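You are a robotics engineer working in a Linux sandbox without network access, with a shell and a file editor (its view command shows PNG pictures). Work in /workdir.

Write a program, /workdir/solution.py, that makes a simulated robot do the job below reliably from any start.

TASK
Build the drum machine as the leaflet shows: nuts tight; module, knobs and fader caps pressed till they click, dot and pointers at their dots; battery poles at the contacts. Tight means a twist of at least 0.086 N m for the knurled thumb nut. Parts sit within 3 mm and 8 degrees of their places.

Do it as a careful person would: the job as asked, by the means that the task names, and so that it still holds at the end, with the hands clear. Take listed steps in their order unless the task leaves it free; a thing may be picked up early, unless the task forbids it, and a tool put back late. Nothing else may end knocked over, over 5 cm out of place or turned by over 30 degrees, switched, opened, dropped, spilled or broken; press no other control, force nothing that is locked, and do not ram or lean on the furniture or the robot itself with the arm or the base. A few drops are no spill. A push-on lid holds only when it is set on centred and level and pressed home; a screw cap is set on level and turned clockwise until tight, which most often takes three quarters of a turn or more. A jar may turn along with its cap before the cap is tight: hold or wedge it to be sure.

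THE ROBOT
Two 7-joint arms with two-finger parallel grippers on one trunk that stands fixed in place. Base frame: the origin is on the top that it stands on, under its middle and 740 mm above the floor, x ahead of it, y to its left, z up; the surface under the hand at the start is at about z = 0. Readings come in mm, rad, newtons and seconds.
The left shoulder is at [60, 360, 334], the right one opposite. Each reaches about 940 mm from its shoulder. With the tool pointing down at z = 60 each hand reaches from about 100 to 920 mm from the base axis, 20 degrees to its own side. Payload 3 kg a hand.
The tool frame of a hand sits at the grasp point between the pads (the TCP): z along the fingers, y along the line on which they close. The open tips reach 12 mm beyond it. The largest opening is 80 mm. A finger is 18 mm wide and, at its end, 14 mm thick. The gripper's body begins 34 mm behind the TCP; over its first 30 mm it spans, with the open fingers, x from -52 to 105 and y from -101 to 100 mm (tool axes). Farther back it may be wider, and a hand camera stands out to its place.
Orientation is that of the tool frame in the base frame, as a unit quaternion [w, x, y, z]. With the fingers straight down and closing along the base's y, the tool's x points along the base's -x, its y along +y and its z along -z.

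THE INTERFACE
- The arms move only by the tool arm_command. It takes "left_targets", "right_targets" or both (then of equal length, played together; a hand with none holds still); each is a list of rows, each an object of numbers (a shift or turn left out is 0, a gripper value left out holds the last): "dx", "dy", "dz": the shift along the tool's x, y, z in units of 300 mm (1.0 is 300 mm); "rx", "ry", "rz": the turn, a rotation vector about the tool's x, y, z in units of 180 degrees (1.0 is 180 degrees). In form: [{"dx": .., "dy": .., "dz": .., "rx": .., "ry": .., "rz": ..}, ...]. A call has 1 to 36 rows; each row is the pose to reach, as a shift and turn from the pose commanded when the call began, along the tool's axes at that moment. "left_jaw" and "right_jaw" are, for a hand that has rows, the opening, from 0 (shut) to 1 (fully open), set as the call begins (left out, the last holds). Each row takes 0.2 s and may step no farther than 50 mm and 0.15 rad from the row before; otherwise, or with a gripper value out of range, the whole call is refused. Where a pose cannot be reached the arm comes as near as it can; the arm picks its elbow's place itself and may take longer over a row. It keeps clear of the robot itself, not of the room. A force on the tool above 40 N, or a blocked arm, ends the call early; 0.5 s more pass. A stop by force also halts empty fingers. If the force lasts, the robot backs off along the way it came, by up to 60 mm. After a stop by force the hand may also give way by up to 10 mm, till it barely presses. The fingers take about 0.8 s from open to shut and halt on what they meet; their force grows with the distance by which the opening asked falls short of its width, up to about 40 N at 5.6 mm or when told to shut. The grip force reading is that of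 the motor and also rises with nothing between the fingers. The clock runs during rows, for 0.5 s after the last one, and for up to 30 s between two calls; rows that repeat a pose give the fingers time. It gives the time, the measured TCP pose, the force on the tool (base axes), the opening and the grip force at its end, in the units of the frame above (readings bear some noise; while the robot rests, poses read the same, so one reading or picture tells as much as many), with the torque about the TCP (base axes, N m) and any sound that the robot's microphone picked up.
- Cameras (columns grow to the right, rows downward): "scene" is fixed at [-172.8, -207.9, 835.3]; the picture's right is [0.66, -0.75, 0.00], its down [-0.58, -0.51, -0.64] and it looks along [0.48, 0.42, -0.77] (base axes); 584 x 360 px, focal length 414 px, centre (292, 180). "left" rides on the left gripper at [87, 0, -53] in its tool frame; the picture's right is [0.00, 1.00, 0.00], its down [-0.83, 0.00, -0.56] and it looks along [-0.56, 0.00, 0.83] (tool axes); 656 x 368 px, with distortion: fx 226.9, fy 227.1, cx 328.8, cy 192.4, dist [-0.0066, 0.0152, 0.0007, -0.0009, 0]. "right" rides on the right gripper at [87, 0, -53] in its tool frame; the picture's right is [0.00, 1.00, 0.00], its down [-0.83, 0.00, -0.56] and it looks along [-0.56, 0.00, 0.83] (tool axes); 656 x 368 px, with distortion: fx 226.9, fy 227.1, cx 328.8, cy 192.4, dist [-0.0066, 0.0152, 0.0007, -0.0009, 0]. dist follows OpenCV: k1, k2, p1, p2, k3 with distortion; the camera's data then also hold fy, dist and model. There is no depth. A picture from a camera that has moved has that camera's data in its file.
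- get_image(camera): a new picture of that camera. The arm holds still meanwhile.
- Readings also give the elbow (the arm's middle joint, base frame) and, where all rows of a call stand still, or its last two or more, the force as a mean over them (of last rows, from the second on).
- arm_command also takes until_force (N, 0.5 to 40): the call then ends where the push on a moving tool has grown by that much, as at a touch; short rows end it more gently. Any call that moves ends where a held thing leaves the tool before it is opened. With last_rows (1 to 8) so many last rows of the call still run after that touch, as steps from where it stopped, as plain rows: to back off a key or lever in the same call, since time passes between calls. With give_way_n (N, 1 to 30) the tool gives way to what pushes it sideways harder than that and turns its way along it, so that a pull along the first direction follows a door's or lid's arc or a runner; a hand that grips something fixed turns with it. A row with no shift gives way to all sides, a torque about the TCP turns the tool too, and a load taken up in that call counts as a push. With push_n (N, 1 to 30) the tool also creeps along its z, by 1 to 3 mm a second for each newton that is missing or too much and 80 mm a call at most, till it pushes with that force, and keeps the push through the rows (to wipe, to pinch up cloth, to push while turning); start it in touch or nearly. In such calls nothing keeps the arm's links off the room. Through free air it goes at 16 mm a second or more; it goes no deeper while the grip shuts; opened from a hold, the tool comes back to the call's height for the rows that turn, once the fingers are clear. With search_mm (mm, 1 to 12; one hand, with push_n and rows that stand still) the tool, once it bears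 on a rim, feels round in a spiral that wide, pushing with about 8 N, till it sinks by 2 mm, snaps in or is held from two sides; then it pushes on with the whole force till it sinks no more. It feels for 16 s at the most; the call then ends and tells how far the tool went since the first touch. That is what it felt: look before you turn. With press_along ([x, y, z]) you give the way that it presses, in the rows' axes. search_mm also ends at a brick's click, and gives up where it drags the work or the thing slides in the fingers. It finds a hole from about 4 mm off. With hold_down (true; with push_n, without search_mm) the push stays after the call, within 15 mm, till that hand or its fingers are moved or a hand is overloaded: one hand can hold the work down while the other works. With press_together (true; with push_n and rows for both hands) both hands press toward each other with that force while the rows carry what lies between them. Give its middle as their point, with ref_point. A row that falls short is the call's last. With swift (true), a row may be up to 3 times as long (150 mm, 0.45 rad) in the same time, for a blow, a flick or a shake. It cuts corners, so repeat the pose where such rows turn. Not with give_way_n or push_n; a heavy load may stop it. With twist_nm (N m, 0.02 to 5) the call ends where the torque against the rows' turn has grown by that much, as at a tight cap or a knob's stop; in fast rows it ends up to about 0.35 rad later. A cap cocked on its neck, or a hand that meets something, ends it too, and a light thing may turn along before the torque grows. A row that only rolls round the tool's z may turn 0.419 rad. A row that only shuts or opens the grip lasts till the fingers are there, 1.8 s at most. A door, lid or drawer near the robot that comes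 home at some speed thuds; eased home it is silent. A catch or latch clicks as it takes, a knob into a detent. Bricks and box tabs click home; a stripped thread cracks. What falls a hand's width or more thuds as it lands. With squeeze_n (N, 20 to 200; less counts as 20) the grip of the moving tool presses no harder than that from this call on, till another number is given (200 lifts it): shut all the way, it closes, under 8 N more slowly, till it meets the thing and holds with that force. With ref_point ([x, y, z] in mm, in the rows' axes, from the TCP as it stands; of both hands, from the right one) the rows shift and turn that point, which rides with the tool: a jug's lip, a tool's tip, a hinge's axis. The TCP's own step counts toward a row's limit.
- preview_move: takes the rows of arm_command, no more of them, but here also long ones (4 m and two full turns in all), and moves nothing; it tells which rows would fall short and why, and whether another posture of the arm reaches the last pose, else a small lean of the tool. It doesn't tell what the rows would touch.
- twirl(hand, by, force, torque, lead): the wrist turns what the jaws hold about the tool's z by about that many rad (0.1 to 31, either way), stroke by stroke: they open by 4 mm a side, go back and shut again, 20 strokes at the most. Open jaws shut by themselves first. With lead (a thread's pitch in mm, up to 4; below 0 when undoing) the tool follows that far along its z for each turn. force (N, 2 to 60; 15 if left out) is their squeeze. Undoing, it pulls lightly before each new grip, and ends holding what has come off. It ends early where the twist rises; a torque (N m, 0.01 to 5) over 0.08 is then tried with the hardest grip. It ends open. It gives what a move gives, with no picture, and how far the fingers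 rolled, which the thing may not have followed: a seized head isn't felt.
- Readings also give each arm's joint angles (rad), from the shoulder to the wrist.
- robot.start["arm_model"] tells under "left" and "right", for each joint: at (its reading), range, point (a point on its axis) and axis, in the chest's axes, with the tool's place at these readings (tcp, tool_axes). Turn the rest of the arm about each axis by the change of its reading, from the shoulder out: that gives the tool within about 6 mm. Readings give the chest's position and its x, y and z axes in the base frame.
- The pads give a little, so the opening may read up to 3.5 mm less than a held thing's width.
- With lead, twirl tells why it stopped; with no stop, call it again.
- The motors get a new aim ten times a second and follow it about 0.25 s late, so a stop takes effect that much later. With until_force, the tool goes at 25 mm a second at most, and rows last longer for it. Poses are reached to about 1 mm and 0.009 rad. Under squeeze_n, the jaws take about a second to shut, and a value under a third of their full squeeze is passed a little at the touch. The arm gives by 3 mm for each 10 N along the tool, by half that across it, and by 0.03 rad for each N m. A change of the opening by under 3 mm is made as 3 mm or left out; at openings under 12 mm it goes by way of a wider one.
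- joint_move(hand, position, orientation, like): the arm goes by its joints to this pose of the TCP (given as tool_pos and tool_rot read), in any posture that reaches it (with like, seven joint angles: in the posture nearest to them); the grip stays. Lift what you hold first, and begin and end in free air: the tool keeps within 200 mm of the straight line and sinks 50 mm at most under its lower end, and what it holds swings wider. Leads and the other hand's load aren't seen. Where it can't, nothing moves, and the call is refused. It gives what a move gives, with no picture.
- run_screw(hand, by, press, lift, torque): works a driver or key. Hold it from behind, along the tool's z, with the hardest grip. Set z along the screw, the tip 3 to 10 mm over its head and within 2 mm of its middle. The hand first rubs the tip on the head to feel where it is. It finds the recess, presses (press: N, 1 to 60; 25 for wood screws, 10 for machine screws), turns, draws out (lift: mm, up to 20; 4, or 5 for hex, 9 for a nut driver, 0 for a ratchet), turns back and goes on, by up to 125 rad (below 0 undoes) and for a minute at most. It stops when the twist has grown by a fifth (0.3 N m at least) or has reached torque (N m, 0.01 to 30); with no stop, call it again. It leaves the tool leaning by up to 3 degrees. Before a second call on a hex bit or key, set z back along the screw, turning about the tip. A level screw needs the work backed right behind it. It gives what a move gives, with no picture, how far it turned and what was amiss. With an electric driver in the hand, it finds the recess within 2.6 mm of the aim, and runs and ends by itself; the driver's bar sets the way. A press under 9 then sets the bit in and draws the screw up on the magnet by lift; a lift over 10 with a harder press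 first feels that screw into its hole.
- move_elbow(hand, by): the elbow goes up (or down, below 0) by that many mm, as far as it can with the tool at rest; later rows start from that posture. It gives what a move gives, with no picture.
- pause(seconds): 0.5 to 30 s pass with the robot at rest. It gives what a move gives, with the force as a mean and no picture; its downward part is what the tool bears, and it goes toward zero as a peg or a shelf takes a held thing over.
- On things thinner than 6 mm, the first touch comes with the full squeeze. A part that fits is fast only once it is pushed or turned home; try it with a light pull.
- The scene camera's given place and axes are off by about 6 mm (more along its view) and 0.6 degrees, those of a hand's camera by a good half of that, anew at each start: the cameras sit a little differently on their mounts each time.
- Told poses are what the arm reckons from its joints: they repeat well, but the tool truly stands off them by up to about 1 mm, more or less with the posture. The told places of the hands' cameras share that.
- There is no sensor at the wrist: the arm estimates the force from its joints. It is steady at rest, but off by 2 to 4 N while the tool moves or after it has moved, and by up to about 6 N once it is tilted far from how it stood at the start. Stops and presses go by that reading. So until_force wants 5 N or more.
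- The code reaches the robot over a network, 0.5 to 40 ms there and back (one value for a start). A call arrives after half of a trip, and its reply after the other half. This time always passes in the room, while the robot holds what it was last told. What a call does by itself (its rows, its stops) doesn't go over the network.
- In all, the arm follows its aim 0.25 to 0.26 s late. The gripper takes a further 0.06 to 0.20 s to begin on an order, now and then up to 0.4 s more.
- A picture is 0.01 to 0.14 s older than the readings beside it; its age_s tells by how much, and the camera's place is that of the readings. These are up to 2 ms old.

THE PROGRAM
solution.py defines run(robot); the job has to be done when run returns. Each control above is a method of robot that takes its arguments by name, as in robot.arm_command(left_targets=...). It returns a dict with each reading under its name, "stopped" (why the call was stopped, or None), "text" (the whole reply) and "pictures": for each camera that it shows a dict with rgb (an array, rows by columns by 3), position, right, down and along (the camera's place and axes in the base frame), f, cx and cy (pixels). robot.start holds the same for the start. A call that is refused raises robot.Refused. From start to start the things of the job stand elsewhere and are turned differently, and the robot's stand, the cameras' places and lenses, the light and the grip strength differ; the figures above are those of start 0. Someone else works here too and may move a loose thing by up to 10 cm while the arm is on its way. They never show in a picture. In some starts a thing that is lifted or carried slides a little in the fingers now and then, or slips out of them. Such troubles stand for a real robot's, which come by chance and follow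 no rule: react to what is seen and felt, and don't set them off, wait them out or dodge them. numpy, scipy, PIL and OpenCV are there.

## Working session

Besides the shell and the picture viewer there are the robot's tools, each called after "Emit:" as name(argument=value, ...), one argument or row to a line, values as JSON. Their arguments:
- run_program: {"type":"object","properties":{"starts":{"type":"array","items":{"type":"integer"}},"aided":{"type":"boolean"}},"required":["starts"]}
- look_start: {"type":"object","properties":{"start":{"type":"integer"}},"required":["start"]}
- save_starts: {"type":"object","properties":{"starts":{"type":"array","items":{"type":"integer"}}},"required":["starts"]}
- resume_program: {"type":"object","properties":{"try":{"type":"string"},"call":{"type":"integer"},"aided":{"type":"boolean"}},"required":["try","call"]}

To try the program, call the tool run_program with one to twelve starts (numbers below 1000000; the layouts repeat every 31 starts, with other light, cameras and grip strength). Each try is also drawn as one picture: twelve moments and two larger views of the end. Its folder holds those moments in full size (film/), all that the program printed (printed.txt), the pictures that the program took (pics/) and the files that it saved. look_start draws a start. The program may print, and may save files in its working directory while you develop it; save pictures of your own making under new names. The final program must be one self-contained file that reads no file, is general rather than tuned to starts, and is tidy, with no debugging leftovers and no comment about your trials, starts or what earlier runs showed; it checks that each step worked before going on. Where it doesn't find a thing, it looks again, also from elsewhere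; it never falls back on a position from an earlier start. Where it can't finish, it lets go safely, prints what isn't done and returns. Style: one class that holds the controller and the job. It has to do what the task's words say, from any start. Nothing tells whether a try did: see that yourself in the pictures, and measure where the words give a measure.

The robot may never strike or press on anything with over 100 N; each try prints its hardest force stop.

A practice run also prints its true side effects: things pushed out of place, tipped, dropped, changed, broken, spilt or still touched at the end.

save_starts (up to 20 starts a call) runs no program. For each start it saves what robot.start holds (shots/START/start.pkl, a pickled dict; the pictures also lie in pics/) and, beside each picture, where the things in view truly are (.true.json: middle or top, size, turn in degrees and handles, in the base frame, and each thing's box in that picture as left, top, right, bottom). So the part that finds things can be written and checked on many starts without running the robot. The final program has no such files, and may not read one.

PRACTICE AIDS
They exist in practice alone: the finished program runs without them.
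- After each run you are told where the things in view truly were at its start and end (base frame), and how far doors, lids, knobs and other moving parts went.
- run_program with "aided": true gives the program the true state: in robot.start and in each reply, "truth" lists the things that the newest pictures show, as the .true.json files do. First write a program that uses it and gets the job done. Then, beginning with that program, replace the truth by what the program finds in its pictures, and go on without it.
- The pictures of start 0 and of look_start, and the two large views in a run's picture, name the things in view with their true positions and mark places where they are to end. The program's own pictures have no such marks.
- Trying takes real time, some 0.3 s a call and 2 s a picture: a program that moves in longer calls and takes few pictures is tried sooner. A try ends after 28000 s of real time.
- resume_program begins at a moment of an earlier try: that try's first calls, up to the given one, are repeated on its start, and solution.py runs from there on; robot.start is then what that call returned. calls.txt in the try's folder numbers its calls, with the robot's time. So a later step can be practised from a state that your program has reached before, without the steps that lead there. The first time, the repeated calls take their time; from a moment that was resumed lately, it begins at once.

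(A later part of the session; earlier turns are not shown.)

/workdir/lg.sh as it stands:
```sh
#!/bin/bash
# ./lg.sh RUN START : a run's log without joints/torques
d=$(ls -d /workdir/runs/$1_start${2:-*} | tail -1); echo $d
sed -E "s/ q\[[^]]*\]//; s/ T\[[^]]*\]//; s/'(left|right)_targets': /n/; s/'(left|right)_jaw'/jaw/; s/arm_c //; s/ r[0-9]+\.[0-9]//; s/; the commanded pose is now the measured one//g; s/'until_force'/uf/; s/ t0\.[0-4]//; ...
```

```bash
cd /workdir && sed -n 128,150p src/70_job.py; cat dev/base.py; cat tmp/off.py | head -80; cat tmp/ed.py; cat tmp/t97.py
```

```text
        return [step for step in self.steps if step not in self.done]

    def _attempt(self):
        """Does what is left of the next step."""
        step = self._undone()[0]
        way = HANDLING[step.kind]
        hand = next((hand for hand in HANDS if self.held[hand]), None)
        if self.placed:
            hand = self._regrip(step)
            if not way.push and step.kind != "nut":
                self.placed = None
                self._draw_up(hand)
        if not self.placed:
            hand = hand or self._fetch(step)
            self._insert(hand, step, self._deliver(hand, step))
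            self.placed = step
        if step.kind == "knob" and not self.clicked:
            self._point(hand)
        if way.push:
            self._press(hand, step)
        if step.kind == "nut":
            self._screw(hand, step)
        self._let_go(hand, way.free)


import pickle, time, traceback
np.set_printoptions(precision=2, suppress=True, linewidth=220)


class Spy:
    def __init__(self, robot):
        self.inner = robot

    def __getattr__(self, name):
        return getattr(self.inner, name)

    def get_image(self, **k):
        self.last = self.inner.get_image(**k)
        return self.last


class Dev(DrumMachineBuilder):
    def __init__(self, robot):
        self.f = open('log.txt', 'w'); self.pics = []; self.tag = ''; self.t0 = time.time(); self.ncall = 0
        self.truth = robot.start.get('truth')
        super().__init__(Spy(robot))

    def log(self, *a):
        print(*a, file=self.f, flush=True)

    def show(self, pose):
        tilt = np.degrees(np.arccos(np.clip(abs(pose[2, 2]), 0, 1)))
        return f"{pose[:3, 3]} y{self._yaw(pose):.1f} t{tilt:.1f}"

    def _call(self, control, **arguments):
        t = time.time()
        hand = arguments.get('hand') or ('left' if 'left_targets' in arguments else 'right')
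        opts = {k: (len(v) if k.endswith('targets') else (round(v * 80, 1) if k.endswith('jaw') else v)) for k, v in arguments.items() if k not in ('hand', 'orientation', 'like', 'position')}
        try:
            r = super()._call(control, **arguments)
        except self.Trouble as e:
            self.log('   REFUSED', control, opts, e, *(('to', np.array(arguments['position']), 'q', np.array(arguments['like']) * self.arms[hand].signs, 'from', self._joints(hand), 'other', self._joints(self._other(hand))) if control == 'joint_move' else ())); raise
        self.ncall += 1
        extra = ' | '.join(l for l in r['text'].split('\n') if not l.startswith(('left_', 'right_', 'chest', 'clock', 'left joints', 'right joints', 'truth')))
        self.log(f"  #{self.ncall} {control[:5]} {hand[0]} {opts} -> {self.show(self._tool(hand))} F{r[hand+'_force']} T{r[hand+'_torque']} w{r[hand+'_width']} g{r[hand+'_grip_force']} q{self._joints(hand)} t{r['clock']:.0f} r{time.time()-t:.1f}", ('STOP ' + str(r['stopped'])) if r['stopped'] else '', extra)
        return r

    def _snap(self, camera):
        view = super()._snap(camera)
        self.ncall += 1
        self.truth = self.robot.last.get('truth')
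        keep = SimpleNamespace(**{k: v for k, v in vars(view).items() if k not in ('rgb', 'light')}); keep.tag = self.tag; keep.truth = self.truth
        keep.mount = self.mount[camera].copy(); keep.case = None
        keep.joints = {h: self._joints(h) for h in HANDS}; keep.tools = {h: self._tool(h) for h in HANDS}
        view.index = keep.index = len(self.pics)
        self.log(f"  #{self.ncall} pic {len(self.pics)} {camera} {self.tag}")
        self.pics.append(keep)
        if len(self.pics) % 25 == 0: self.save()
        return view

    def save(self):
        pickle.dump(self.pics, open('meta.pkl', 'wb'))

    def main(self):
        self.build()


def run(robot):
    job = JOB(robot)
    try:
        job.main()
    except Exception:
        job.log(traceback.format_exc()); print(traceback.format_exc()[-120:])
    finally:
        job.log('real time', round(time.time() - job.t0), 'cpu', round(time.process_time()), 'calls', job.ncall)
        job.save()


JOB = Dev
import sys,pickle,numpy as np,cv2
sys.path.insert(0,'/workdir/tmp')
from types import SimpleNamespace as NS
from core import *
from mont import mont
np.set_printoptions(precision=2, suppress=True, linewidth=220)
def builder(start=5,cls=DrumMachineBuilder):
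    st=pickle.load(open(f'/workdir/shots/{start}/start.pkl','rb'))
    return cls(NS(start=st))
def blur(v):
    w=NS(**vars(v)); w.raw=v.rgb; w.rgb=cv2.GaussianBlur(v.rgb.astype(np.float32),(0,0),.6); w.light=cv2.GaussianBlur((v.rgb.astype(np.float32)/255)**2.2,(0,0),.6); return w
def views(run):
    import glob
    d=glob.glob(f'/workdir/runs/{int(run):03d}_*')[0]
    return [blur(v) for v in pickle.load(open(d+'/pics.pkl','rb'))]
def oldview(p):
    T=np.eye(4); T[:3,3],T[:3,:3]=p[p['cam']+'_pose']
    return blur(NS(camera=p['cam'],rgb=p['rgb'],centre=np.array(p['position'],float),axes=np.stack([p['right'],p['down'],p['along']],1),focal=np.array([p['f'],p.get('fy',p['f'])]),middle=np.array([p['cx'],p['cy']]),dist=np.array(p.get('dist',np.zeros(5))),tool=T,width=p[p['cam']+'_w'],tag=p['tag']))
def gam(im,g=0.65): return (255*(np.clip(im,0,255)/255.)**g).astype(np.uint8)
def crop(b,v,centre,half=40,s=5,pts=(),g=.65,mount=None):
    u=b._project(v,centre,mount); x0,y0=u-half
    M=np.array([[s,0,-x0*s],[0,s,-y0*s]],float)
    im=np.ascontiguousarray(gam(cv2.warpAffine(v.raw,M,(int(2*half*s),)*2,flags=cv2.INTER_CUBIC),g)[...,::-1])
    for P,col in pts:
        for q in (b._project(v,P,mount) if P.shape[1]==3 else P): cv2.circle(im,(int(round((q[0]-x0)*s)),int(round((q[1]-y0)*s))),1,col,-1)
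    return im
def ortho(b,v,pose,box,s=4,z=0,g=.65):
    x0,x1,y0,y1=box
    X,Y=np.meshgrid(x0+(np.arange(int((x1-x0)*s))+.5)/s,y1-(np.arange(int((y1-y0)*s))+.5)/s)
    uv=b._project(v,b._apply(pose,np.stack([X,Y,np.full_like(X,z)],-1))).astype(np.float32)
    return np.ascontiguousarray(gam(cv2.remap(v.raw,uv[...,0],uv[...,1],cv2.INTER_CUBIC),g)[...,::-1])
def sh(b,p): return f"{p[:3,3]} y{b._yaw(p):.2f} t{np.degrees(np.arccos(min(1,abs(p[2,2])))):.1f}"
def sviews(run,s):
    return [blur(v) for v in pickle.load(open(f'/workdir/runs/{int(run):03d}_start{s}/pics.pkl','rb'))]
import glob
def world(s):
    d=sorted(glob.glob(f'/workdir/runs/0[23][07-9]_start{s}/world.pkl'))[-1]
    b=builder(s); vars(b).update(pickle.load(open(d,'rb'))); b.distances=b.distances.astype(np.float32)
    V=[blur(v) for v in pickle.load(open(d.replace('world','pics'),'rb'))]
    b.state=dict(b.state)
    for h in HANDS: b.state[h+'_joint angles']=(b._rest_posture(h,b.case.pose[:3,3])*b.arms[h].signs).tolist()
    return b,V
import os
_world=world
def world(s,fresh=False):
    b,V=_world(s); f=f'/workdir/tmp/map{s}.pkl'
    if fresh or not os.path.exists(f):
        b.solid[:]=True; b._carve(V[:-4]); pickle.dump((np.packbits(b.solid),b.distances.astype(np.float16)),open(f,'wb'))
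    so,d=pickle.load(open(f,'rb')); b.solid=np.unpackbits(so)[:b.solid.size].reshape(b.solid.shape)>0; b.distances=d.astype(np.float32)
    return b,V

import json,re
class Lazy:
    def __init__(s,d):
        s.files=sorted([f for f in glob.glob(d+'/pics/*.png') if not os.path.basename(f).startswith('000')],key=lambda f:int(os.path.basename(f).split('_')[0]))
        if os.path.exists(d+'/meta.pkl'): s.meta=pickle.load(open(d+'/meta.pkl','rb'))
        else:
            s.meta=[]; w={'l':80.,'r':80.}; case=pickle.load(open(d+'/world.pkl','rb'))['case'].pose
            for l in open(d+'/log.txt'):
                m=re.match(r' +#\d+ \S+ ([lr]) \{.* w([-\d.]+) g',l)
                if m: w[m[1]]=float(m[2])
                m=re.match(r' +#\d+ pic (\d+) (\w+) (.*)',l)
                if m:
                    p=json.load(open(s.files[int(m[1])][:-3]+'json')); ax=np.stack([p['right'],p['down'],p['along']],1)
                    T=np.eye(4); T[:3,:3]=ax@np.array([[0,1,0],[-.829,0,-.559],[-.559,0,.829]]); T[:3,3]=p['position']-T[:3,:3]@CAMERA
                    s.meta.append(NS(camera=m[2],centre=np.array(p['position']),axes=ax,focal=np.array([p['f'],p['fy']]),middle=np.array([p['cx'],p['cy']]),dist=np.array(p['dist'],float),tool=T,width=w[m[2][0]],tag=m[3],index=int(m[1]),case=case,loose=[],done=0,truth=None))
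    def __len__(s): return len(s.meta)
    def __getitem__(s,i):
        if isinstance(i,slice): return [s[k] for k in range(*i.indices(len(s)))]
        v=NS(**vars(s.meta[i])); v.rgb=cv2.imread(s.files[s.meta[i].index])[...,::-1].copy(); return blur(v)
_sviews=sviews
def sviews(run,s):
    d=f'/workdir/runs/{int(run):03d}_start{s}'
    return _sviews(run,s) if int(run)<36 else Lazy(d)
def rworld(run,s):
    b=builder(s%31); vars(b).update(pickle.load(open(f'/workdir/runs/{int(run):03d}_start{s}/world.pkl','rb'))); b.distances=b.distances.astype(np.float32)
    b.state=dict(b.state)
    for h in HANDS: b.state[h+'_joint angles']=(b._rest_posture(h,b.case.pose[:3,3])*b.arms[h].signs).tolist()
    return b,sviews(run,s)
_world2=world
def sub(f,a,b,n=1):
    f='/workdir/'+f; s=open(f).read(); assert a in s,(f,a); open(f,'w').write(s.replace(a,b,n))
def func(f,name,new):
    """replaces a whole method"""
    import re
    f='/workdir/'+f; s=open(f).read()
    m=re.search(r'(    @\w+\n)?    def '+name+r'\(.*?(?=\n\n    (def |@|# ---)|\n*\Z)',s,re.S); assert m,(f,name)
    open(f,'w').write(s[:m.start()]+new.strip('\n')+s[m.end():])

def drop(f,name):
    import re
    f='/workdir/'+f; s=open(f).read()
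    m=re.search(r'\n\n(    @\w+\n)?    def '+name+r'\(.*?(?=\n\n    (def |@|# ---)|\n*\Z)',s,re.S); assert m,(f,name)
    open(f,'w').write(s[:m.start()]+s[m.end():])
from off import *
import re
vec=lambda s:np.array(list(map(float,s.split())))
R=[];A=[]
for f in sorted(sum((glob.glob(f'/workdir/runs/{r}_start*/log.txt') for r in sys.argv[1:]),[])):
    r,s=f.split('/')[-2].split('_start'); q={}; w={}
    if not os.path.exists(f.replace('log.txt','world.pkl')): continue
    b,V=rworld(r,int(s)); b.loose=[]; hand=None; seen=set()
    for l in open(f):
        m=re.match(r' +#(\d+) (\S+) ([lr]) \{.* w([-\d.]+) g\S+ q\[([^\]]*)\]',l)
        if m:
            h='left' if m[3]=='l' else 'right'; n=vec(m[5])
            if m[2]=='joint' and len(q)==2: A.append((b,s,m[1],h,q[h],n,q[b._other(h)],w[h]))
            q[h]=n; w[h]=float(m[4]); last=m[1]
        m=re.search(r'REFUSED joint_move.*found no way.* q \[([^\]]*)\] from \[([^\]]*)\] other \[([^\]]*)\]',l)
        if m and m[0] not in seen and len(q)==2:
            seen.add(m[0]); fr=vec(m[2]); h=min(q,key=lambda h:np.abs(q[h]-fr).sum()); R.append((b,s,last,h,fr,vec(m[1]),vec(m[3]),w[h]))
def feat(b,s,n,h,a,c,o,w):
    J=np.linspace(a,c,30); T=b._chain(h,J).tool; rob,room,he=b._gaps(h,J,w,None,(),o); P=T[:,:3,3]
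    dev=np.linalg.norm(P-np.linspace(P[0],P[-1],30),axis=1).max(); tilt=np.degrees(np.arccos(-T[:,2,2].clip(-1,1)))
    return f"{s}#{n} {h[0]} q5 {a[4]:5.2f}>{c[4]:5.2f} q6 {a[5]:5.2f}>{c[5]:5.2f} q7 {a[6]:5.2f}>{c[6]:5.2f} rob {rob[0]:3.0f}/{rob.min():3.0f}/{rob[-1]:3.0f} room {room[0]:3.0f}/{room.min():3.0f}/{room[-1]:3.0f} dev {dev:3.0f} sink {min(P[0,2],P[-1,2])-P[:,2].min():2.0f} tilt {tilt[0]:2.0f}/{tilt.max():2.0f}/{tilt[-1]:2.0f} w{w:.0f}"
if __name__=='__main__':
  print('refused',len(R),'accepted',len(A))
  for x in R: print(feat(*x))
  print('accepted with large q5 change')
  for x in A:
    if abs(x[4][4]-x[5][4])>.7 and max(abs(x[4][4]),abs(x[5][4]))>1.5: print(feat(*x))
```

```bash
cd /workdir && grep -n "near the other arm" runs/042_start124/log.txt | head -3 | cut -c1-400; n=$(grep -n "near the other arm" runs/042_start124/log.txt | head -1 | cut -d: -f1); sed -n "$((n-8)),$((n+12))p" runs/042_start124/log.txt | cut -c1-330
```

```text
863:  #550 arm_c l {'left_targets': 2} -> [284.5 733.6 716. ] y54.2 t5.4 F[1.0, -0.9, -0.6] T[-0.2, 0.21, 0.03] w24.6 g0.0 q[ 0.08 -0.12  0.88  1.1  -0.01  2.11  0.01] t1058 r1.0 STOP stopped in row 2 (left hand): the arm was blocked (arm near the other arm); the commanded pose is now the measured one stops so far: 1 | stopped in row 2 (left hand): the arm was blocked (arm near the other arm); the
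864:TROUBLE attempt the left hand did not arrive: stopped in row 2 (left hand): the arm was blocked (arm near the other arm); the commanded pose is now the measured one @ ['_fetch', '_hover', '_hover', '_view_from', '_take_over', '_park', '_travel', '_cover', '_follow', '_expect_at']
867:  #551 arm_c l {'left_targets': 2} -> [284.4 733.5 716. ] y54.2 t5.4 F[0.0, 0.1, 0.4] T[-0.14, 0.1, -0.1] w24.6 g0.1 q[ 0.08 -0.12  0.88  1.1  -0.01  2.11  0.01] t1059 r1.0 STOP stopped in row 2 (left hand): the arm was blocked (arm near the other arm); the commanded pose is now the measured one stops so far: 2 | stopped in row 2 (left hand): the arm was blocked (arm near the other arm); the c
    fit 1 6 [319.9  279.79   0.13] y-90.4 t0.0 d [ 0.12  0.25  0.13 -0.04  0.01  0.03] 64 0.83
    fit 2 2 [245.34 372.9   38.85] y-90.4 t0.0 d [-0.03  0.11  0.28  0.    0.    0.  ] 41 0.85
    fit 1 2 [245.37 372.79  39.02] y-90.4 t0.0 d [ 0.03 -0.11  0.17  0.    0.    0.  ] 24 1.0
  ONSEAT nut [-0.14  0.48 -0.05  0.    0.    0.  ]
    TRUTH drum machine case [320.0, 280.0, 26.0] -90.0 0 [0.0, 52.0]
    TRUTH knurled thumb nut [246.0, 372.0, 45.0] 90.0 0 [39.0, 51.0]
STEP 13 knob black t1057 real 1690 call 549
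  HOVER right [293.32 101.34   0.  ] y-0.0 t0.0 grip [ 0.  0. 17.] y130.0 t0.0 w 30 cost 0.7
  #550 arm_c l {'left_targets': 2} -> [284.5 733.6 716. ] y54.2 t5.4 F[1.0, -0.9, -0.6] T[-0.2, 0.21, 0.03] w24.6 g0.0 q[ 0.08 -0.12  0.88  1.1  -0.01  2.11  0.01] t1058 r1.0 STOP stopped in row 2 (left hand): the arm was blocked (arm near the other arm); the commanded pose is now the measured one stops so far: 1 | stopped in ro
TROUBLE attempt the left hand did not arrive: stopped in row 2 (left hand): the arm was blocked (arm near the other arm); the commanded pose is now the measured one @ ['_fetch', '_hover', '_hover', '_view_from', '_take_over', '_park', '_travel', '_cover', '_follow', '_expect_at']
STEP 13 knob black t1058 real 1691 call 550
  HOVER right [293.32 101.34   0.  ] y-0.0 t0.0 grip [ 0.  0. 17.] y130.0 t0.0 w 30 cost 0.7
  #551 arm_c l {'left_targets': 2} -> [284.4 733.5 716. ] y54.2 t5.4 F[0.0, 0.1, 0.4] T[-0.14, 0.1, -0.1] w24.6 g0.1 q[ 0.08 -0.12  0.88  1.1  -0.01  2.11  0.01] t1059 r1.0 STOP stopped in row 2 (left hand): the arm was blocked (arm near the other arm); the commanded pose is now the measured one stops so far: 2 | stopped in row 
TROUBLE attempt the left hand did not arrive: stopped in row 2 (left hand): the arm was blocked (arm near the other arm); the commanded pose is now the measured one @ ['_fetch', '_hover', '_hover', '_view_from', '_take_over', '_park', '_travel', '_cover', '_follow', '_expect_at']
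STEP 13 knob black t1059 real 1692 call 551
  HOVER right [293.32 101.34   0.  ] y-0.0 t0.0 grip [ 0.  0. 17.] y130.0 t0.0 w 30 cost 0.7
  #552 arm_c l {'left_targets': 2} -> [284.3 733.5 716. ] y54.2 t5.4 F[1.0, -1.0, 0.3] T[-0.11, 0.29, -0.01] w24.6 g0.0 q[ 0.08 -0.12  0.88  1.1  -0.01  2.11  0.01] t1060 r1.0 STOP stopped in row 2 (left hand): the arm was blocked (arm near the other arm); the commanded pose is now the measured one stops so far: 3 | stopped in r
TROUBLE attempt the left hand did not arrive: stopped in row 2 (left hand): the arm was blocked (arm near the other arm); the commanded pose is now the measured one @ ['_fetch', '_hover', '_hover', '_view_from', '_take_over', '_park', '_travel', '_cover', '_follow', '_expect_at']
STEP 13 knob black t1060 real 1694 call 552
  HOVER right [293.32 101.34   0.  ] y-0.0 t0.0 grip [ 0.  0. 17.] y130.0 t0.0 w 30 cost 0.7
  #553 arm_c l {'left_targets': 2} -> [286.2 738.8 713. ] y54.2 t5.9 F[-0.6, -0.3, -1.6] T[-0.11, 0.03, 0.07] w24.6 g0.1 q[ 0.08 -0.1   0.9   1.1  -0.03  2.1   0.02] t1061 r1.0 STOP stopped in row 2 (left hand): the arm was blocked (arm near the other arm); the commanded pose is now the measured one stops so far: 4 | stopped in 
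```

```bash
cd /workdir && for s in 124 126 134; do n=$(grep -n "near the other arm" runs/042_start$s/log.txt | head -1 | cut -d: -f1); echo == $s; head -$n runs/042_start$s/log.txt | grep -E "^  #[0-9]+ (arm_c|joint|twirl)" | tail -4 | sed -E 's/ F\[[^]]*\] T\[[^]]*\]//' | cut -c1-200; done; grep -c "near the other arm" runs/0[34]*/log.txt | grep -v ":0"
```

```text
== 124
  #546 twirl r {'by': np.float64(1.7453292519943295), 'torque': 0.13, 'lead': 0.8} -> [245.4 372.5  55.3] y-163.7 t0.1 w27.7 g0.1 q[ 0.77  1.29  0.95  1.15 -1.02  1.16 -1.71] t1054 r26.3 STOP the twis
  #547 arm_c r {'right_targets': 1, 'right_jaw': 36.7} -> [245.4 372.4  55.2] y-163.7 t0.1 w36.8 g0.1 q[ 0.77  1.29  0.95  1.15 -1.02  1.16 -1.71] t1055 r0.8  
  #548 arm_c r {'right_targets': 4} -> [245.3 372.3  97.3] y-163.7 t0.2 w36.8 g0.2 q[ 0.7   1.31  1.12  1.16 -1.14  1.28 -1.68] t1057 r1.7  
  #550 arm_c l {'left_targets': 2} -> [284.5 733.6 716. ] y54.2 t5.4 w24.6 g0.0 q[ 0.08 -0.12  0.88  1.1  -0.01  2.11  0.01] t1058 r1.0 STOP stopped in row 2 (left hand): the arm was blocked (arm near
== 126
  #729 twirl r {'by': np.float64(1.3962634015954636), 'torque': 0.13, 'lead': 0.8} -> [242.6 377.8  55.9] y-138.6 t0.1 w27.9 g0.0 q[ 0.73  1.42  1.14  1.1  -1.22  1.27 -2.12] t1338 r27.2 STOP the twis
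  #730 arm_c r {'right_targets': 1, 'right_jaw': 36.9} -> [242.6 377.8  55.9] y-138.6 t0.1 w36.7 g0.1 q[ 0.73  1.42  1.14  1.1  -1.22  1.27 -2.12] t1339 r1.5  stops so far: 1
  #731 arm_c r {'right_targets': 4} -> [242.1 378.3  88.1] y-138.6 t0.1 w36.7 g0.0 q[ 0.72  1.36  1.16  1.12 -1.19  1.3  -2.12] t1340 r1.0  right hand out of reach, approached as far as the arm can: r
  #733 arm_c l {'left_targets': 2} -> [284.1 731.  717.1] y53.9 t5.2 w32.1 g0.0 q[ 0.11 -0.11  0.85  1.1  -0.01  2.12  0.01] t1341 r1.3 STOP stopped in row 2 (left hand): the arm was blocked (arm near
== 134
  #543 twirl r {'by': np.float64(1.7453292519943295), 'torque': 0.13, 'lead': 0.8} -> [245.8 374.5  55.6] y-141.8 t0.0 w27.8 g0.1 q[ 0.71  1.43  1.17  1.11 -1.26  1.28 -2.06] t1048 r21.6 STOP the twis
  #544 arm_c r {'right_targets': 1, 'right_jaw': 36.8} -> [245.8 374.5  55.6] y-141.8 t0.0 w36.8 g0.1 q[ 0.71  1.43  1.17  1.11 -1.26  1.28 -2.06] t1049 r0.8  
  #545 arm_c r {'right_targets': 4} -> [245.3 374.4  97.2] y-141.9 t0.1 w36.8 g0.1 q[ 0.68  1.41  1.27  1.14 -1.3   1.37 -2.05] t1051 r1.5  
  #547 arm_c l {'left_targets': 1} -> [284.2 730.4 717.3] y54.2 t5.3 w36.8 g0.1 q[ 0.1  -0.12  0.85  1.1  -0.01  2.12  0.  ] t1052 r1.0 STOP stopped in row 1 (left hand): the arm was blocked (arm near
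runs/040_start78/log.txt:4
runs/042_start124/log.txt:40
runs/042_start126/log.txt:19
runs/042_start134/log.txt:40
```

```bash
cd /workdir && W=230 ./lg.sh 042 126 | awk '/^STEP 12/{f=1} f' | grep -v '^ fit' | sed -E "s/ F\[[^]]*\]//; s/@.*//" | cut -c1-170 | head -150
```

```text
STEP 12 nut yellow t909 real 1386 call 485
 HOVER right [187. 240.54 0. ] y-0.0 grip [0. 0. 18.] y165.0 t0.0 w 29 cost 6.1
 #486 joint l {} -> [307.7 777.9 681.8] y54.5 t7.0 w36.7 g0.1 t913 
 #487 joint r {} -> [214.8 237. 91.1] y159.4 w36.7 g0.0 t914 
 #488 r {n1} -> [186.4 240.1 93.4] y164.9 w36.7 g0.1 t915 
 #489 r {n1} -> [186.9 240. 93.3] y164.9 w36.7 g0.1 t915 
 #490 pic 89 right hover nut
 #491 r {uf: 12, n4, jaw: 29.1} -> [187.1 240.1 18.1] y164.9 w30.8 g0.0 t919 
 #492 r {'squeeze_n': 200, n1, jaw: 0.0} -> [187.1 240.1 18.1] y164.9 w16.7 g33.2 t920 
 #493 pic 90 right grasp nut
 HELD [0.09 -0.07 18.1 ] y164.9
 #494 r {n2} -> [186.5 240.3 92.3] y164.9 w16.7 g33.5 t921 
RELAY right nut
 #495 joint l {} -> [314.2 785.1 675.3] y54.5 t6.5 w36.7 g0.0 t922 
 #496 r {n1} -> [206.2 220.7 93.3] y164.9 w16.7 g32.8 t923 
 #497 joint r {} -> [300.4 59.5 93.2] y164.8 w16.7 g32.4 t924 
 #498 r {n1} -> [299.9 59.8 93.2] y164.9 w16.7 g33.6 t925 
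 #499 pic 91 right setdown
 #500 r {uf: 12, n2} -> [300.4 59.9 38.1] y164.9 w16.7 g33.0 t928 
 #501 r {uf: 8, n10} -> [300. 59.6 18.1] y164.9 w16.7 g33.2 t930 
 #502 r {n1, jaw: 24.7} -> [300. 60. 17.] y164.9 w24.7 g0.1 t932 
 #503 r {n5} -> [299.8 59.9 96.8] y164.9 w24.7 g0.2 t934 
 HOVER left [299.91 59.67 0. ] y0.0 grip [0. 0. 15.] y-0.0 t0.0 w 29 cost 0.5
 #504 joint r {} -> [588. -259.2 424.8] y72.8 w24.7 g0.0 t938 
 #505 joint r {} -> [321. -791.9 668.3] y-54.6 t6.6 w24.7 g0.0 t940 
 #506 joint l {} -> [567.7 446.8 443.8] y36.4 w36.7 g0.0 t943 
 #507 joint l {} -> [299.7 60.1 90. ] y-0.2 w36.7 g0.1 t945 
 #508 l {n1} -> [300. 60.1 90.2] y-0.1 w36.7 g0.0 t946 
 #509 pic 92 left hover nut
 #510 l {uf: 12, n4, jaw: 29.4} -> [301.1 58.9 15.2] y-0.1 w30.8 g0.2 t950 
 #511 l {'squeeze_n': 200, n1, jaw: 0.0} -> [301.1 58.9 15.2] y-0.1 w17.2 g33.1 t950 
 #512 pic 93 left grasp nut
 HELD [-0.5 0.36 15.27] y-0.1
 #513 l {n2} -> [301.5 59.5 90. ] y-0.0 w17.2 g32.9 t951 
 #514 joint l {} -> [558.4 247.1 185. ] y83.2 t31.1 w17.2 g33.1 t954 
 REFUSED joint_move {} joint_move was refused: it found no way there; nothing moved to [314.51 449.75 77.52] q [0.89 0.29 -0.7 2.61 -2.6 -0.36 -0.81] from [-0.46 0.1 0.07
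 REFUSED joint_move {} joint_move was refused: it found no way there; nothing moved to [314.51 449.75 77.52] q [0.89 0.29 -0.7 2.61 -2.6 -0.36 -0.81] from [-0.46 0.1 0.07
 #515 l {n18} -> [383.6 454.7 86. ] y178.3 t10.7 w17.2 g33.1 t958 
 #516 l {n6} -> [348.1 456.6 80.1] y-166.8 t5.8 w17.2 g33.0 t960 left hand out of reach, approached as far as the arm can: row 4 (row 4: joint 7 at its end (1 is at the s
TROUBLE attempt the left hand did not arrive: it fell short 
 #517 l {n3} -> [347.7 457.7 88.9] y-167.4 t6.1 w17.2 g33.1 t961 left hand out of reach, approached as far as the arm can: row 1 (row 1: joint 7 at its end (1 is at the s
STEP 12 nut yellow t961 real 1458 call 517
 #518 l {n4} -> [313.4 471. 98.1] y-166.8 t13.0 w17.2 g33.2 t963 left hand out of reach, approached as far as the arm can: row 3 (row 3: joint 4 at its end (1 is at the s
TROUBLE attempt the left hand did not arrive: it fell short 
STEP 12 nut yellow t963 real 1461 call 518
RELAY left nut
 #519 joint r {} -> [323.3 -793.2 666.7] y-54.4 t6.4 w24.7 g0.1 t965 
 #520 l {n4} -> [393.4 537.1 121.4] y-179.3 w17.2 g33.0 t967 
 #521 joint l {} -> [392.7 3. 132. ] y84.3 w17.2 g33.1 t969 
 #522 joint l {} -> [259.3 19.1 90.8] y44.7 w17.2 g33.2 t971 
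 #523 l {n1} -> [259.4 19.2 90.7] y44.8 w17.2 g32.9 t972 
 #524 pic 94 left setdown
 #525 l {uf: 12, n2} -> [259.2 19.9 35.7] y44.8 w17.2 g32.6 t974 
 #526 l {uf: 8, n10} -> [259.3 19.8 14.9] y44.8 w17.2 g32.5 t977 STOP stopped in row 10 (left hand): TOUCH 
 #527 l {n1, jaw: 25.2} -> [259.4 19.8 14.9] y44.8 w25.2 g0.1 t978 
 #528 l {n5} -> [258.6 19.9 97. ] y44.8 w25.2 g0.1 t980 
TROUBLE attempt the nut has to be taken anew 
STEP 12 nut yellow t980 real 1487 call 528
 HOVER left [259.89 19.92 0. ] y44.9 grip [0. 0. 15.] y-30.0 t0.0 w 29 cost 0.1
 #529 joint l {} -> [259.6 20.4 90.4] y14.7 w25.2 g0.2 t983 
 #530 l {n1} -> [259.6 20.4 90.4] y14.9 w25.2 g0.0 t984 
 #531 pic 95 left hover nut
 #532 l {uf: 12, n4, jaw: 29.4} -> [259.1 19.6 14.7] y14.9 w29.1 g0.1 t988 
 #533 l {'squeeze_n': 200, n1, jaw: 0.0} -> [259.1 19.7 14.6] y14.9 w16.8 g32.9 t989 
 #534 pic 96 left grasp nut
 HELD [0.26 0.57 14.1 ] y-30.0
 #535 l {n2} -> [259.4 19.7 90.2] y14.9 w16.8 g32.7 t990 
 #536 joint l {} -> [492.2 87. 185. ] y-90.3 t31.0 w16.8 g32.7 t992 
 REFUSED joint_move {} joint_move was refused: it found no way there; nothing moved to [314.42 449.62 121.35] q [-0.56 0.19 1. 2.6 2.79 -0.47 -0.27] from [-0.48 0.1 0.09 
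 REFUSED joint_move {} joint_move was refused: it found no way there; nothing moved to [314.42 449.62 121.35] q [-0.56 0.19 1. 2.6 2.79 -0.47 -0.27] from [-0.48 0.1 0.09 
 #537 l {n14} -> [314.1 449.7 121.8] y-121.2 w16.8 g33.1 t996 
 #538 joint l {} -> [272.2 402.8 89.9] y-121.2 t0.6 w16.8 g33.2 t997 
 #539 l {n1} -> [244.3 380.1 76.8] y-121.1 w16.8 g33.2 t998 
 #540 l {n1} -> [244.4 380.4 76.8] y-121.1 w16.8 g33.2 t999 
 #541 pic 97 left seat nut
 HOLD nut [0.79 -0.48 0.11 -0. -0. -0. ]
 #542 l {n1} -> [273.4 405.8 77.2] y-121.1 t0.7 w16.8 g32.5 t1000 
 #543 joint l {} -> [314.2 450.9 76.4] y-121.0 w16.8 g33.2 t1001 
 REFUSED joint_move {} joint_move was refused: it found no way there; nothing moved to [570.13 330.16 185.12] q [0.11 0.1 0. 2.5 1.38 0. 0.79] from [-0.21 0.29 0.71 2.62 
 REFUSED joint_move {} joint_move was refused: it found no way there; nothing moved to [570.13 330.16 185.12] q [0.11 0.1 0. 2.5 1.38 0. 0.79] from [-0.21 0.29 0.71 2.62 
 #544 l {n10} -> [570.7 329.7 185.3] y-121.4 t31.2 w16.8 g32.9 t1003 
 REFUSED joint_move {} joint_move was refused: it found no way there; nothing moved to [359. 261.85 350.6 ] q [-0.4 -0.39 0.02 2.39 0.08 1.66 0.13] from [-0.91 0.32 1.02 
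 REFUSED joint_move {} joint_move was refused: it found no way there; nothing moved to [359. 261.85 350.6 ] q [-0.4 -0.39 0.02 2.39 0.08 1.66 0.13] from [-0.91 0.32 1.02 
 #545 l {n18} -> [582. 360.1 243.7] y-89.5 t33.8 w16.8 g33.1 t1005 left hand out of reach, approached as far as the arm can: row 8 (row 8: joint 5, 6 at its end (1 is at 
TROUBLE attempt the left hand did not arrive: it fell short 
STEP 12 nut yellow t1005 real 1529 call 545
 #546 joint l {} -> [291.4 397. 81.4] y-114.3 t3.1 w16.8 g32.3 t1008 
 #547 l {n2} -> [243.5 380. 76.8] y-121.4 w16.8 g32.6 t1009 
 #548 l {n1} -> [243.8 380.1 76.7] y-121.4 w16.8 g32.9 t1009 
 #549 pic 98 left seat nut
 HOLD nut [0.07 -0.04 -0.5 -0. -0. -0. ]
 #550 l {n1} -> [273. 403.4 77.1] y-121.0 w16.8 g32.6 t1010 
 #551 joint l {} -> [314.6 449.6 76.5] y-121.3 w16.8 g32.7 t1011 
 REFUSED joint_move {} joint_move was refused: it found no way there; nothing moved to [570.02 328.29 185.12] q [0.11 0.1 0. 2.5 1.38 0. 0.79] from [-0.18 0.28 0.67 2.61 
 REFUSED joint_move {} joint_move was refused: it found no way there; nothing moved to [570.02 328.29 185.12] q [0.11 0.1 0. 2.5 1.38 0. 0.79] from [-0.18 0.28 0.67 2.61 
 #552 l {n10} -> [570.7 329.1 185.4] y-121.8 t31.1 w16.8 g32.6 t1014 
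 REFUSED joint_move {} joint_move was refused: it found no way there; nothing moved to [365.54 286.27 350.6 ] q [-0.2 -0.39 0.02 2.39 -0.08 1.66 -0.17] from [-0.9 0.32 1.
 REFUSED joint_move {} joint_move was refused: it found no way there; nothing moved to [365.54 286.27 350.6 ] q [-0.2 -0.39 0.02 2.39 -0.08 1.66 -0.17] from [-0.9 0.32 1.
 #553 l {n18} -> [580.1 386.9 242.3] y-79.2 t33.0 w16.8 g32.8 t1016 left hand out of reach, approached as far as the arm can: row 8 (row 8: joint 5, 6 at its end (1 is at
TROUBLE attempt the left hand did not arrive: it fell short 
STEP 12 nut yellow t1016 real 1547 call 553
RELAY left nut
 #554 joint l {} -> [509.4 457. 242.3] y-79.0 t32.9 w16.8 g32.5 t1019 
 REFUSED joint_move {} joint_move was refused: it found no way there; nothing moved to [509.6 316.88 287.19] q [-1.12 -0.51 0.87 2.6 1.18 0.97 0.27] from [-1.31 0.54 1.62
 REFUSED joint_move {} joint_move was refused: it found no way there; nothing moved to [509.6 316.88 287.19] q [-1.12 -0.51 0.87 2.6 1.18 0.97 0.27] from [-1.31 0.54 1.62
 #555 l {n9} -> [509.3 317. 287.6] y-78.9 t32.7 w16.8 g33.4 t1022 
 #556 joint l {} -> [239.6 -0.2 88.9] y14.9 w16.8 g33.2 t1025 
 #557 l {n1} -> [239.8 -0.1 89.1] y14.8 w16.8 g33.1 t1026 
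 #558 pic 99 left setdown
 #559 l {uf: 12, n2} -> [239.9 -0.4 34.8] y14.8 w16.8 g32.9 t1029 
 #560 l {uf: 8, n10} -> [240.6 -0.9 15. ] y14.8 w16.8 g33.3 t1031 
 #561 l {n1, jaw: 24.8} -> [240.2 -0.2 13.3] y14.8 w24.8 g0.0 t1033 
 #562 l {n5} -> [239.6 -0.4 96.7] y14.8 w24.8 g0.1 t1034 
TROUBLE attempt the nut has to be taken anew 
STEP 12 nut yellow t1034 real 1575 call 562
 HOVER left [240.56 -0.52 0. ] y44.8 grip [0. 0. 15.] y-30.0 t0.0 w 29 cost 0.0
 #563 joint l {} -> [240.2 -1. 90.4] y14.8 w24.8 g0.1 t1037 
 #564 l {n1} -> [240.2 -0.9 90.5] y14.8 w24.8 g0.0 t1038 
 #565 pic 100 left hover nut
 #566 l {uf: 12, n4, jaw: 29.4} -> [240.9 -0.8 14.7] y14.8 w28.9 g0.0 t1041 
 #567 l {'squeeze_n': 200, n1, jaw: 0.0} -> [240.9 -0.8 14.6] y14.8 w16.8 g33.0 t1042 
 #568 pic 101 left grasp nut
 HELD [0.38 0.66 14.04] y-30.0
 #569 l {n2} -> [241.2 -1.5 90.3] y14.8 w16.8 g32.8 t1043 
 #570 joint l {} -> [307.5 -87. 184.8] y-117.8 t31.3 w16.8 g32.7 t1046 
 REFUSED joint_move {} joint_move was refused: it found no way there; nothing moved to [314.55 449.47 121.29] q [-0.56 0.19 1.01 2.6 2.78 -0.47 -0.27] from [-0.98 0.1 0.0
 REFUSED joint_move {} joint_move was refused: it found no way there; nothing moved to [314.55 449.47 121.29] q [-0.56 0.19 1.01 2.6 2.78 -0.47 -0.27] from [-0.98 0.1 0.0
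 #571 l {n18} -> [343.3 412.1 118.2] y-122.1 t3.5 w16.8 g32.9 t1050 
 #572 l {n2} -> [314.6 449.6 121.5] y-121.2 w16.8 g33.2 t1052 
 #573 joint l {} -> [272.8 402.7 90.3] y-121.0 t0.7 w16.8 g32.9 t1053 
 #574 l {n1} -> [244.5 379.9 76.6] y-121.5 w16.8 g33.8 t1054 
 #575 l {n1} -> [244.7 380.1 76.7] y-121.4 w16.8 g33.3 t1054 
 #576 pic 102 left seat nut
 HOLD nut [0.69 -0.42 -0.25 0. 0. -0. ]
 #577 l {n1} -> [273.9 405. 77.8] y-121.3 t0.6 w16.8 g33.4 t1055 
 #578 joint l {} -> [315.2 449.9 76.5] y-121.4 t0.5 w16.8 g33.3 t1056 
 REFUSED joint_move {} joint_move was refused: it found no way there; nothing moved to [570.04 328.67 185.12] q [0.11 0.1 0. 2.5 1.38 0. 0.79] from [-0.21 0.29 0.68 2.61 
 REFUSED joint_move {} joint_move was refused: it found no way there; nothing moved to [570.04 328.67 185.12] q [0.11 0.1 0. 2.5 1.38 0. 0.79] from [-0.21 0.29 0.68 2.61 
 #579 l {n10} -> [570.4 328.6 185.5] y-121.7 t30.9 w16.8 g32.7 t1059 
 REFUSED joint_move {} joint_move was refused: it found no way there; nothing moved to [341.12 243.97 350.6 ] q [-0.53 -0.48 -0.02 2.47 0.23 1.61 0.45] from [-0.95 0.34 1
 REFUSED joint_move {} joint_move was refused: it found no way there; nothing moved to [341.12 243.97 350.6 ] q [-0.53 -0.48 -0.02 2.47 0.23 1.61 0.45] from [-0.95 0.34 1
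 #580 l {n14} -> [574.7 328.5 249.5] y-99.9 t34.7 w16.8 g33.1 t1061 left hand out of reach, approached as far as the arm can: row 4 (row 4: joint 5, 6 at its end (1 is at
TROUBLE attempt the left hand did not arrive: it fell short 
STEP 12 nut yellow t1061 real 1615 call 580
 #581 joint l {} -> [291.6 396. 82.2] y-115.8 t3.3 w16.8 g33.3 t1063 
 #582 l {n2} -> [243.7 379.7 76.8] y-121.2 w16.8 g32.7 t1064 
 #583 l {n1} -> [244. 379.8 76.7] y-121.2 w16.8 g33.4 t1065 
 #584 pic 103 left seat nut
 HOLD nut [-0.08 0.05 0.14 -0. 0. 0. ]
 #585 l {n1} -> [272.1 403.7 77.9] y-120.8 w16.8 g33.1 t1066 
```

```bash
cd /workdir && ./lg.sh 042 126 | grep -A8 "pic 97 \|pic 98 " | cut -c1-150; ls runs/042_start126/pics | grep png | sed -n 100,102p; cat src/40_vision.py src/45_case.py
```

```text
 #541 pic 97 left seat nut
 fit 2 2 [244.62 380.24 62.78] y-91.1 d [0.34 -0.21 0.08 0. 0. 0. ] 31 0.84
 fit 1 2 [244.64 380.23 62.81] y-91.1 d [0.02 -0.01 0.03 0. 0. 0. ] 24 1.0
 HOLD nut [0.79 -0.48 0.11 -0. -0. -0. ]
 fit 2 3 [318.07 283.94 0. ] y-91.1 d [1.37 -2.33 0. 0. 0. 0.16] 74 0.3
 #542 l {n1} -> [273.4 405.8 77.2] y-121.1 t0.7 F[0.2, -1.0, -1.1] w16.8 g32.5 t1000 
 #543 joint l {} -> [314.2 450.9 76.4] y-121.0 F[0.5, 0.4, 0.2] w16.8 g33.2 t1001 
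 REFUSED joint_move {} joint_move was refused: it found no way there; nothing moved to [570.13 330.16 185.12] q [0.11 0.1 0. 2.5 1.38 0. 0.79] from [-
 REFUSED joint_move {} joint_move was refused: it found no way there; nothing moved to [570.13 330.16 185.12] q [0.11 0.1 0. 2.5 1.38 0. 0.79] from [-
--
 #549 pic 98 left seat nut
 fit 2 2 [244.1 379.89 62.22] y-91.4 d [0.07 -0.04 0.01 0. 0. 0. ] 31 0.84
 fit 1 2 [244.1 379.88 62.21] y-91.4 d [0. -0. -0.01 0. 0. 0. ] 24 1.0
 HOLD nut [0.07 -0.04 -0.5 -0. -0. -0. ]
 fit 2 3 [318.02 284.23 0. ] y-91.0 d [1.32 -2.04 0. 0. 0. 0.27] 89 0.38
 #550 l {n1} -> [273. 403.4 77.1] y-121.0 F[-0.3, 0.1, 0.5] w16.8 g32.6 t1010 
 #551 joint l {} -> [314.6 449.6 76.5] y-121.3 F[-0.4, 0.1, -0.2] w16.8 g32.7 t1011 
 REFUSED joint_move {} joint_move was refused: it found no way there; nothing moved to [570.02 328.29 185.12] q [0.11 0.1 0. 2.5 1.38 0. 0.79] from [-
 REFUSED joint_move {} joint_move was refused: it found no way there; nothing moved to [570.02 328.29 185.12] q [0.11 0.1 0. 2.5 1.38 0. 0.79] from [-
595_left.png
604_left.png
616_left.png
    # ------------------------------------------------------------------ pictures and model fits

    def _snap(self, camera):
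        picture = self.robot.get_image(camera=camera)["pictures"][camera]
        rgb = picture["rgb"].astype(np.float32)
        view = SimpleNamespace(
            camera=camera, rgb=cv2.GaussianBlur(rgb, (0, 0), 0.6),
            light=cv2.GaussianBlur((rgb / 255) ** GAMMA, (0, 0), 0.6),
            centre=np.array(picture["position"], float),
            axes=np.stack([picture["right"], picture["down"], picture["along"]], 1),
            focal=np.array([picture["f"], picture.get("fy", picture["f"])]),
            middle=np.array([picture["cx"], picture["cy"]]),
            dist=np.array(picture.get("dist", np.zeros(5)), float), tool=None, width=0.0)
        if camera in HANDS:
            view.tool, view.width = self._tool(camera), self.state[camera + "_width"]
        return view

    def _eye(self, view, mount=None):
        """Place and axes of a view's camera, corrected by how it sits on its mount."""
        mount = self.mount[view.camera] if mount is None else mount
        return view.centre + view.axes @ mount[:3], view.axes @ cv2.Rodrigues(np.radians(mount[3:]))[0]

    def _project(self, view, points, mount=None):
        """Pixels of points; those behind or far beside the camera land far outside the picture."""
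        centre, axes = self._eye(view, mount)
        local = (np.asarray(points) - centre) @ axes
        depth = np.maximum(local[..., 2], 1.0)
        x, y = local[..., 0] / depth, local[..., 1] / depth
        k1, k2, p1, p2, k3 = view.dist
        square = np.minimum(x * x + y * y, 3.2)
        gain = 1 + square * (k1 + square * (k2 + square * k3))
        near = square < 3.2
        bent = np.stack([x * gain + near * (2 * p1 * x * y + p2 * (square + 2 * x * x)),
                         y * gain + near * (2 * p2 * x * y + p1 * (square + 2 * y * y))], -1)
        return np.clip(bent * view.focal + view.middle, -5000, 5000)

    def _backproject(self, view, pixel, height):
        """The point at a height that a pixel shows."""
        (fx, fy), (cx, cy) = view.focal, view.middle
        lens = np.array([[fx, 0, cx], [0, fy, cy], [0, 0, 1]])
        x, y = cv2.undistortPoints(np.array([[pixel]], float), lens, view.dist)[0, 0]
        centre, axes = self._eye(view)
        ray = axes @ [x, y, 1.0]
        return centre + ray * (height - centre[2]) / min(ray[2], -1e-3)

    def _paint(self, view, hulls, grow=0):
        """Mask of the pixels covered by convex point sets."""
        mask = np.zeros(view.rgb.shape[:2], np.uint8)
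        for points in hulls:
            pixels = cv2.convexHull(np.round(self._project(view, points) * 8).astype(np.int32))
            cv2.fillConvexPoly(mask, pixels, 1, shift=3)
        if grow:
            mask = cv2.dilate(mask, np.ones((2 * grow + 1,) * 2, np.uint8))
        return mask > 0

    def _hulls(self, kind, pose, shapes=SOLIDS):
        return [self._apply(pose, self._corners(solid)) for solid in shapes[kind]]

    def _finger_mask(self, view):
        """Pixels hidden by the camera's own fingers."""
        if view.tool is None:
            return np.zeros(view.rgb.shape[:2], bool)
        pieces = [[(9, 0, 12), (9, 14, 12), (9, 0, -5), (9, 14, -5)],
                  [(9, 8, -5), (9, 15, -5), (11, 10, -22), (11, 27, -22), (11, 10, -45), (11, 27, -45)]]
        return self._paint(view, [
            self._apply(view.tool, [(face * x, side * (y + view.width / 2), z)
                                    for x, y, z in piece for face in (1, -1)])
            for piece in pieces for side in (1, -1)], grow=3)

    @staticmethod
    def _sample(image, pixels):
        pixels = np.asarray(pixels, np.float32)
        return cv2.remap(image, pixels[..., 0], pixels[..., 1], cv2.INTER_LINEAR,
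                         borderMode=cv2.BORDER_REPLICATE)

    @staticmethod
    def _lookup(mask, pixels, outside):
        """A mask's values at pixels, and a given value at or beyond the picture's border."""
        column, row = np.moveaxis(np.round(pixels).astype(int), -1, 0)
        within = (column > 2) & (column < mask.shape[1] - 3) & (row > 2) & (row < mask.shape[0] - 3)
        return np.where(within, mask[row * within, column * within], outside)

    def _across(self, view, poses, edges, mount=None):
        """The pixels of a model's edge points in one or many poses, and the ways along and out of the edges."""
        pixels, ahead = (self._project(view, points @ np.swapaxes(poses[..., :3, :3], -1, -2) + poses[..., None, :3, 3], mount)
                         for points in (edges[:, :3], edges[:, :3] + 0.2 * edges[:, 3:]))
        way = (ahead - pixels) / (np.linalg.norm(ahead - pixels, axis=-1, keepdims=True) + 1e-9)
        return pixels, way, way[..., ::-1] * [-1, 1]

    def _hunt(self, shots, pose, ways, turns=(0,)):
        """The pose, shifted by some multiples of given ways and turned, that puts its edges on the strongest steps."""
        shifts = np.array([np.sum(parts, 0) for parts in product(*(np.outer(counts, way) for way, counts in ways))])
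        best = -np.inf, pose
        for turn in turns:
            poses = np.tile(pose @ self._pose(yaw=turn), (len(shifts), 1, 1))
            poses[:, :3, 3] += shifts
            scores = np.zeros(len(poses))
            for view, image, edges, hidden in shots:
                pixels, _, out = self._across(view, poses, edges(pose))
                inner, outer = (self._sample(image, pixels + side * out) ** (1 / GAMMA) for side in (-1, 1))
                step = np.linalg.norm(inner - outer, axis=2) if image.ndim == 3 else np.maximum(inner - outer, 0)
                scores += np.where(self._lookup(hidden, pixels, True), 0.15, np.sqrt(np.minimum(step, 0.25))).sum(1)
            best = max(best, (scores.max(), poses[scores.argmax()]), key=lambda pair: pair[0])
        return best[1]

    def _edge_hits(self, view, image, pose, edges, reach, hidden, mount):
        """Searches across each model edge for the step in the picture that belongs to it.

        In an image of one channel the inner side has to be the brighter one; in a colour image
        the step is sought between the colours on its two sides.
        """
        pixels, way, out = self._across(view, pose, edges, mount)
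        offsets = np.arange(-reach - 1.5, reach + 1.51, 0.25)
        across = pixels[:, None] + offsets[:, None] * out[:, None]
        profile = sum(self._sample(image, across + step * way[:, None]) for step in (-1, 0, 1)) / 3
        level = profile.reshape(len(profile), -1).mean(1) + 0.004
        profile = (profile.T * 255 / GAMMA * level ** (1 / GAMMA - 1)).T
        if profile.ndim == 3:
            contrast = profile[:, :4].mean(1) - profile[:, -4:].mean(1)
            contrast /= np.linalg.norm(contrast, axis=1, keepdims=True) + 1e-6
            profile = np.einsum("nkc,nc->nk", profile, contrast)
        fall = profile[:, :-8] - profile[:, 8:]
        best = fall.argmax(1)
        peak = np.clip(best, 2, fall.shape[1] - 3)
        before, top, after = (fall[np.arange(len(peak)), peak + step] for step in (-2, 0, 2))
        offset = offsets[4 + peak] + 0.25 * (before - after) / np.minimum(before - 2 * top + after, -1e-3)
        visible = ~self._lookup(hidden, pixels, True)
        return SimpleNamespace(edges=edges, pixels=pixels + offset[:, None] * out, out=out, visible=visible,
                               good=visible & (best == peak) & (top > 7))

    def _fit(self, shots, pose, freedoms, reaches, mount=None, stiffness=0.0):
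        """Fits a pose, and a camera's mount if one is given, to the edges in some pictures.

        A shot is (view, image, function giving the model's edges for a pose, hidden pixels), and
        the freedoms are twists. Returns the pose, the mount and the share of edges that match.
        """
        freedoms = np.array(freedoms, float).reshape(-1, 6)
        count = len(freedoms)
        values = np.zeros(count + (0 if mount is None else 6))
        prior = np.r_[np.full(count, stiffness), [0.1] * 3, [1.0] * 3][:len(values)] + 1e-3

        def unpack(values):
            return (self._twisted(pose, values[:count] @ freedoms),
                    None if mount is None else mount + values[count:])

        def misses(values):
            placed, seat = unpack(values)
            return np.concatenate([
                ((self._project(shot[0], self._apply(placed, hit.edges[hit.good, :3]), seat)
                  - hit.pixels[hit.good]) * hit.out[hit.good]).sum(1) for shot, hit in zip(shots, hits)])

        for reach in reaches:
            placed, seat = unpack(values)
            hits = [self._edge_hits(view, image, placed, edges(placed), reach, hidden, seat)
                    for view, image, edges, hidden in shots]
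            for _ in range(3):
                miss = misses(values)
                slope = np.stack([(misses(values + step) - miss) / 0.01 for step in 0.01 * np.eye(len(values))], 1)
                weight = 1 / (1 + (miss / max(0.5, reach / 4)) ** 2)
                values = values - np.linalg.solve((slope.T * weight) @ slope + np.diag(prior),
                                                  (slope.T * weight) @ miss + prior * values)
        matched = int((np.abs(misses(values)) < 1.0).sum())
        placed, seat = unpack(values)
        return SimpleNamespace(pose=placed, mount=seat, matched=matched,
                               share=matched / max(1, sum(hit.visible.sum() for hit in hits)))


    # ------------------------------------------------------------------ models to fit

    def _part_shots(self, view, kind):
        """Shots of a part: of its top's rim, which no shadow blurs, and of its mark."""
        hidden = self._finger_mask(view)
        if kind == "plate":
            return [(view, view.light.min(2), lambda pose: self._plate_edges(view, pose), hidden)]
        rim = self._rim(SOLIDS[kind][0], 1.5)
        shots = [(view, view.light, lambda pose: rim, hidden)]
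        if kind in MARKS:
            mark = MARKS[kind]
            edges = self._along(self._ring(*mark.shape)[::mark.sign], 0.7, margin=0.3 * bool(mark.shape[1]))
            crisp = {"knob": edges[:, 1] < 7.5, "battery": edges[:, 0] > -9}
            edges = edges[crisp[kind]] if kind in crisp else edges
            shots.append((view, view.light[..., mark.channel].copy(), lambda pose: edges, hidden))
        return shots

    def _rim(self, solid, spacing):
        """Edge points round the top of a solid, half way over its rounded edge."""
        length, width, _, top, x, y, radius = solid
        ring = self._ring(length - 0.6 * radius, width and width - 0.6 * radius, x, y, top - 0.3 * radius)
        return self._along(ring, spacing, margin=(radius + 0.5) * bool(width))

    def _plate_edges(self, view, pose):
        """The plate's printed dots, and those edges of its face that hide their own walls."""
        top = SOLIDS["plate"][0][3]
        openings = [self._ring(32.2, 32.2, x, y, top) for x, y in SWITCHES]
        openings += [self._ring(5.3, 60.3, x, 0.0, top) for x, _ in STEMS]
        rows = np.vstack([self._along(self._ring(*SOLIDS["plate"][0][:2], z=top), 4.0, margin=2.0)]
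                         + [self._along(ring[::-1], 2.5, margin=1.0) for ring in openings]
                         + [self._along(self._ring(8.4, 0, x, y, top)[::-1], 2.0) for x, y in SHAFTS])
        toward = self._apply(np.linalg.inv(pose), self._eye(view)[0]) - rows[:, :3]
        rows = rows[toward[:, 0] * rows[:, 4] < toward[:, 1] * rows[:, 3]]
        return np.vstack([rows] + [self._along(self._ring(4.1, 0, x, 82.75, top)[::-2], 2.0) for x, _ in SHAFTS])

    def _board_edges(self):
        """Outlines of the bright things on the case's board."""
        rings = [self._ring(15.7, 15.7, x, y, 30.3) for x, y in SWITCHES]
        rings += [self._ring(9.4, 71.4, x, 0.0, 32.7) for x, _ in STEMS]
        rings.append(self._ring(37.6, 17.7, *SOCKET, 21.6))
        straight = [self._along(ring, 3.0, margin=2.0) for ring in rings]
        round_ = [self._along(self._ring(15.1, 0, x, y, 30.3), 3.0) for x, y in SHAFTS]
        return np.vstack(straight + round_)

    def _case_shots(self, view, hide=()):
        """Shots of the case's face as it is by now, the board or the plate, and of its cheeks."""
        steps = self.done + [self.placed] * bool(self.placed)
        fitted = [hull for step in steps if step.kind != "plate" for hull in self._hulls(step.kind, self._seat(step))]
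        hidden = self._finger_mask(view) | self._paint(view, [*hide, *fitted], grow=2)
        rims = np.vstack([self._rim(solid, 5.0) for solid in SOLIDS["case"]])
        cheeks = view, view.light, lambda pose: rims, hidden
        for step in steps:
            if step.kind == "plate":
                return [(view, view.light.min(2), lambda pose: self._plate_edges(
                    view, pose @ self._pose(*step.seat)) + [*step.seat, 0, 0, 0], hidden), cheeks]
        board = self._board_edges()
        return [(view, view.light[..., 0].copy(), lambda pose: board, hidden), cheeks]

    def _seat(self, step, turn=0.0):
        return self.case.pose @ self._pose(*step.seat, turn)
```

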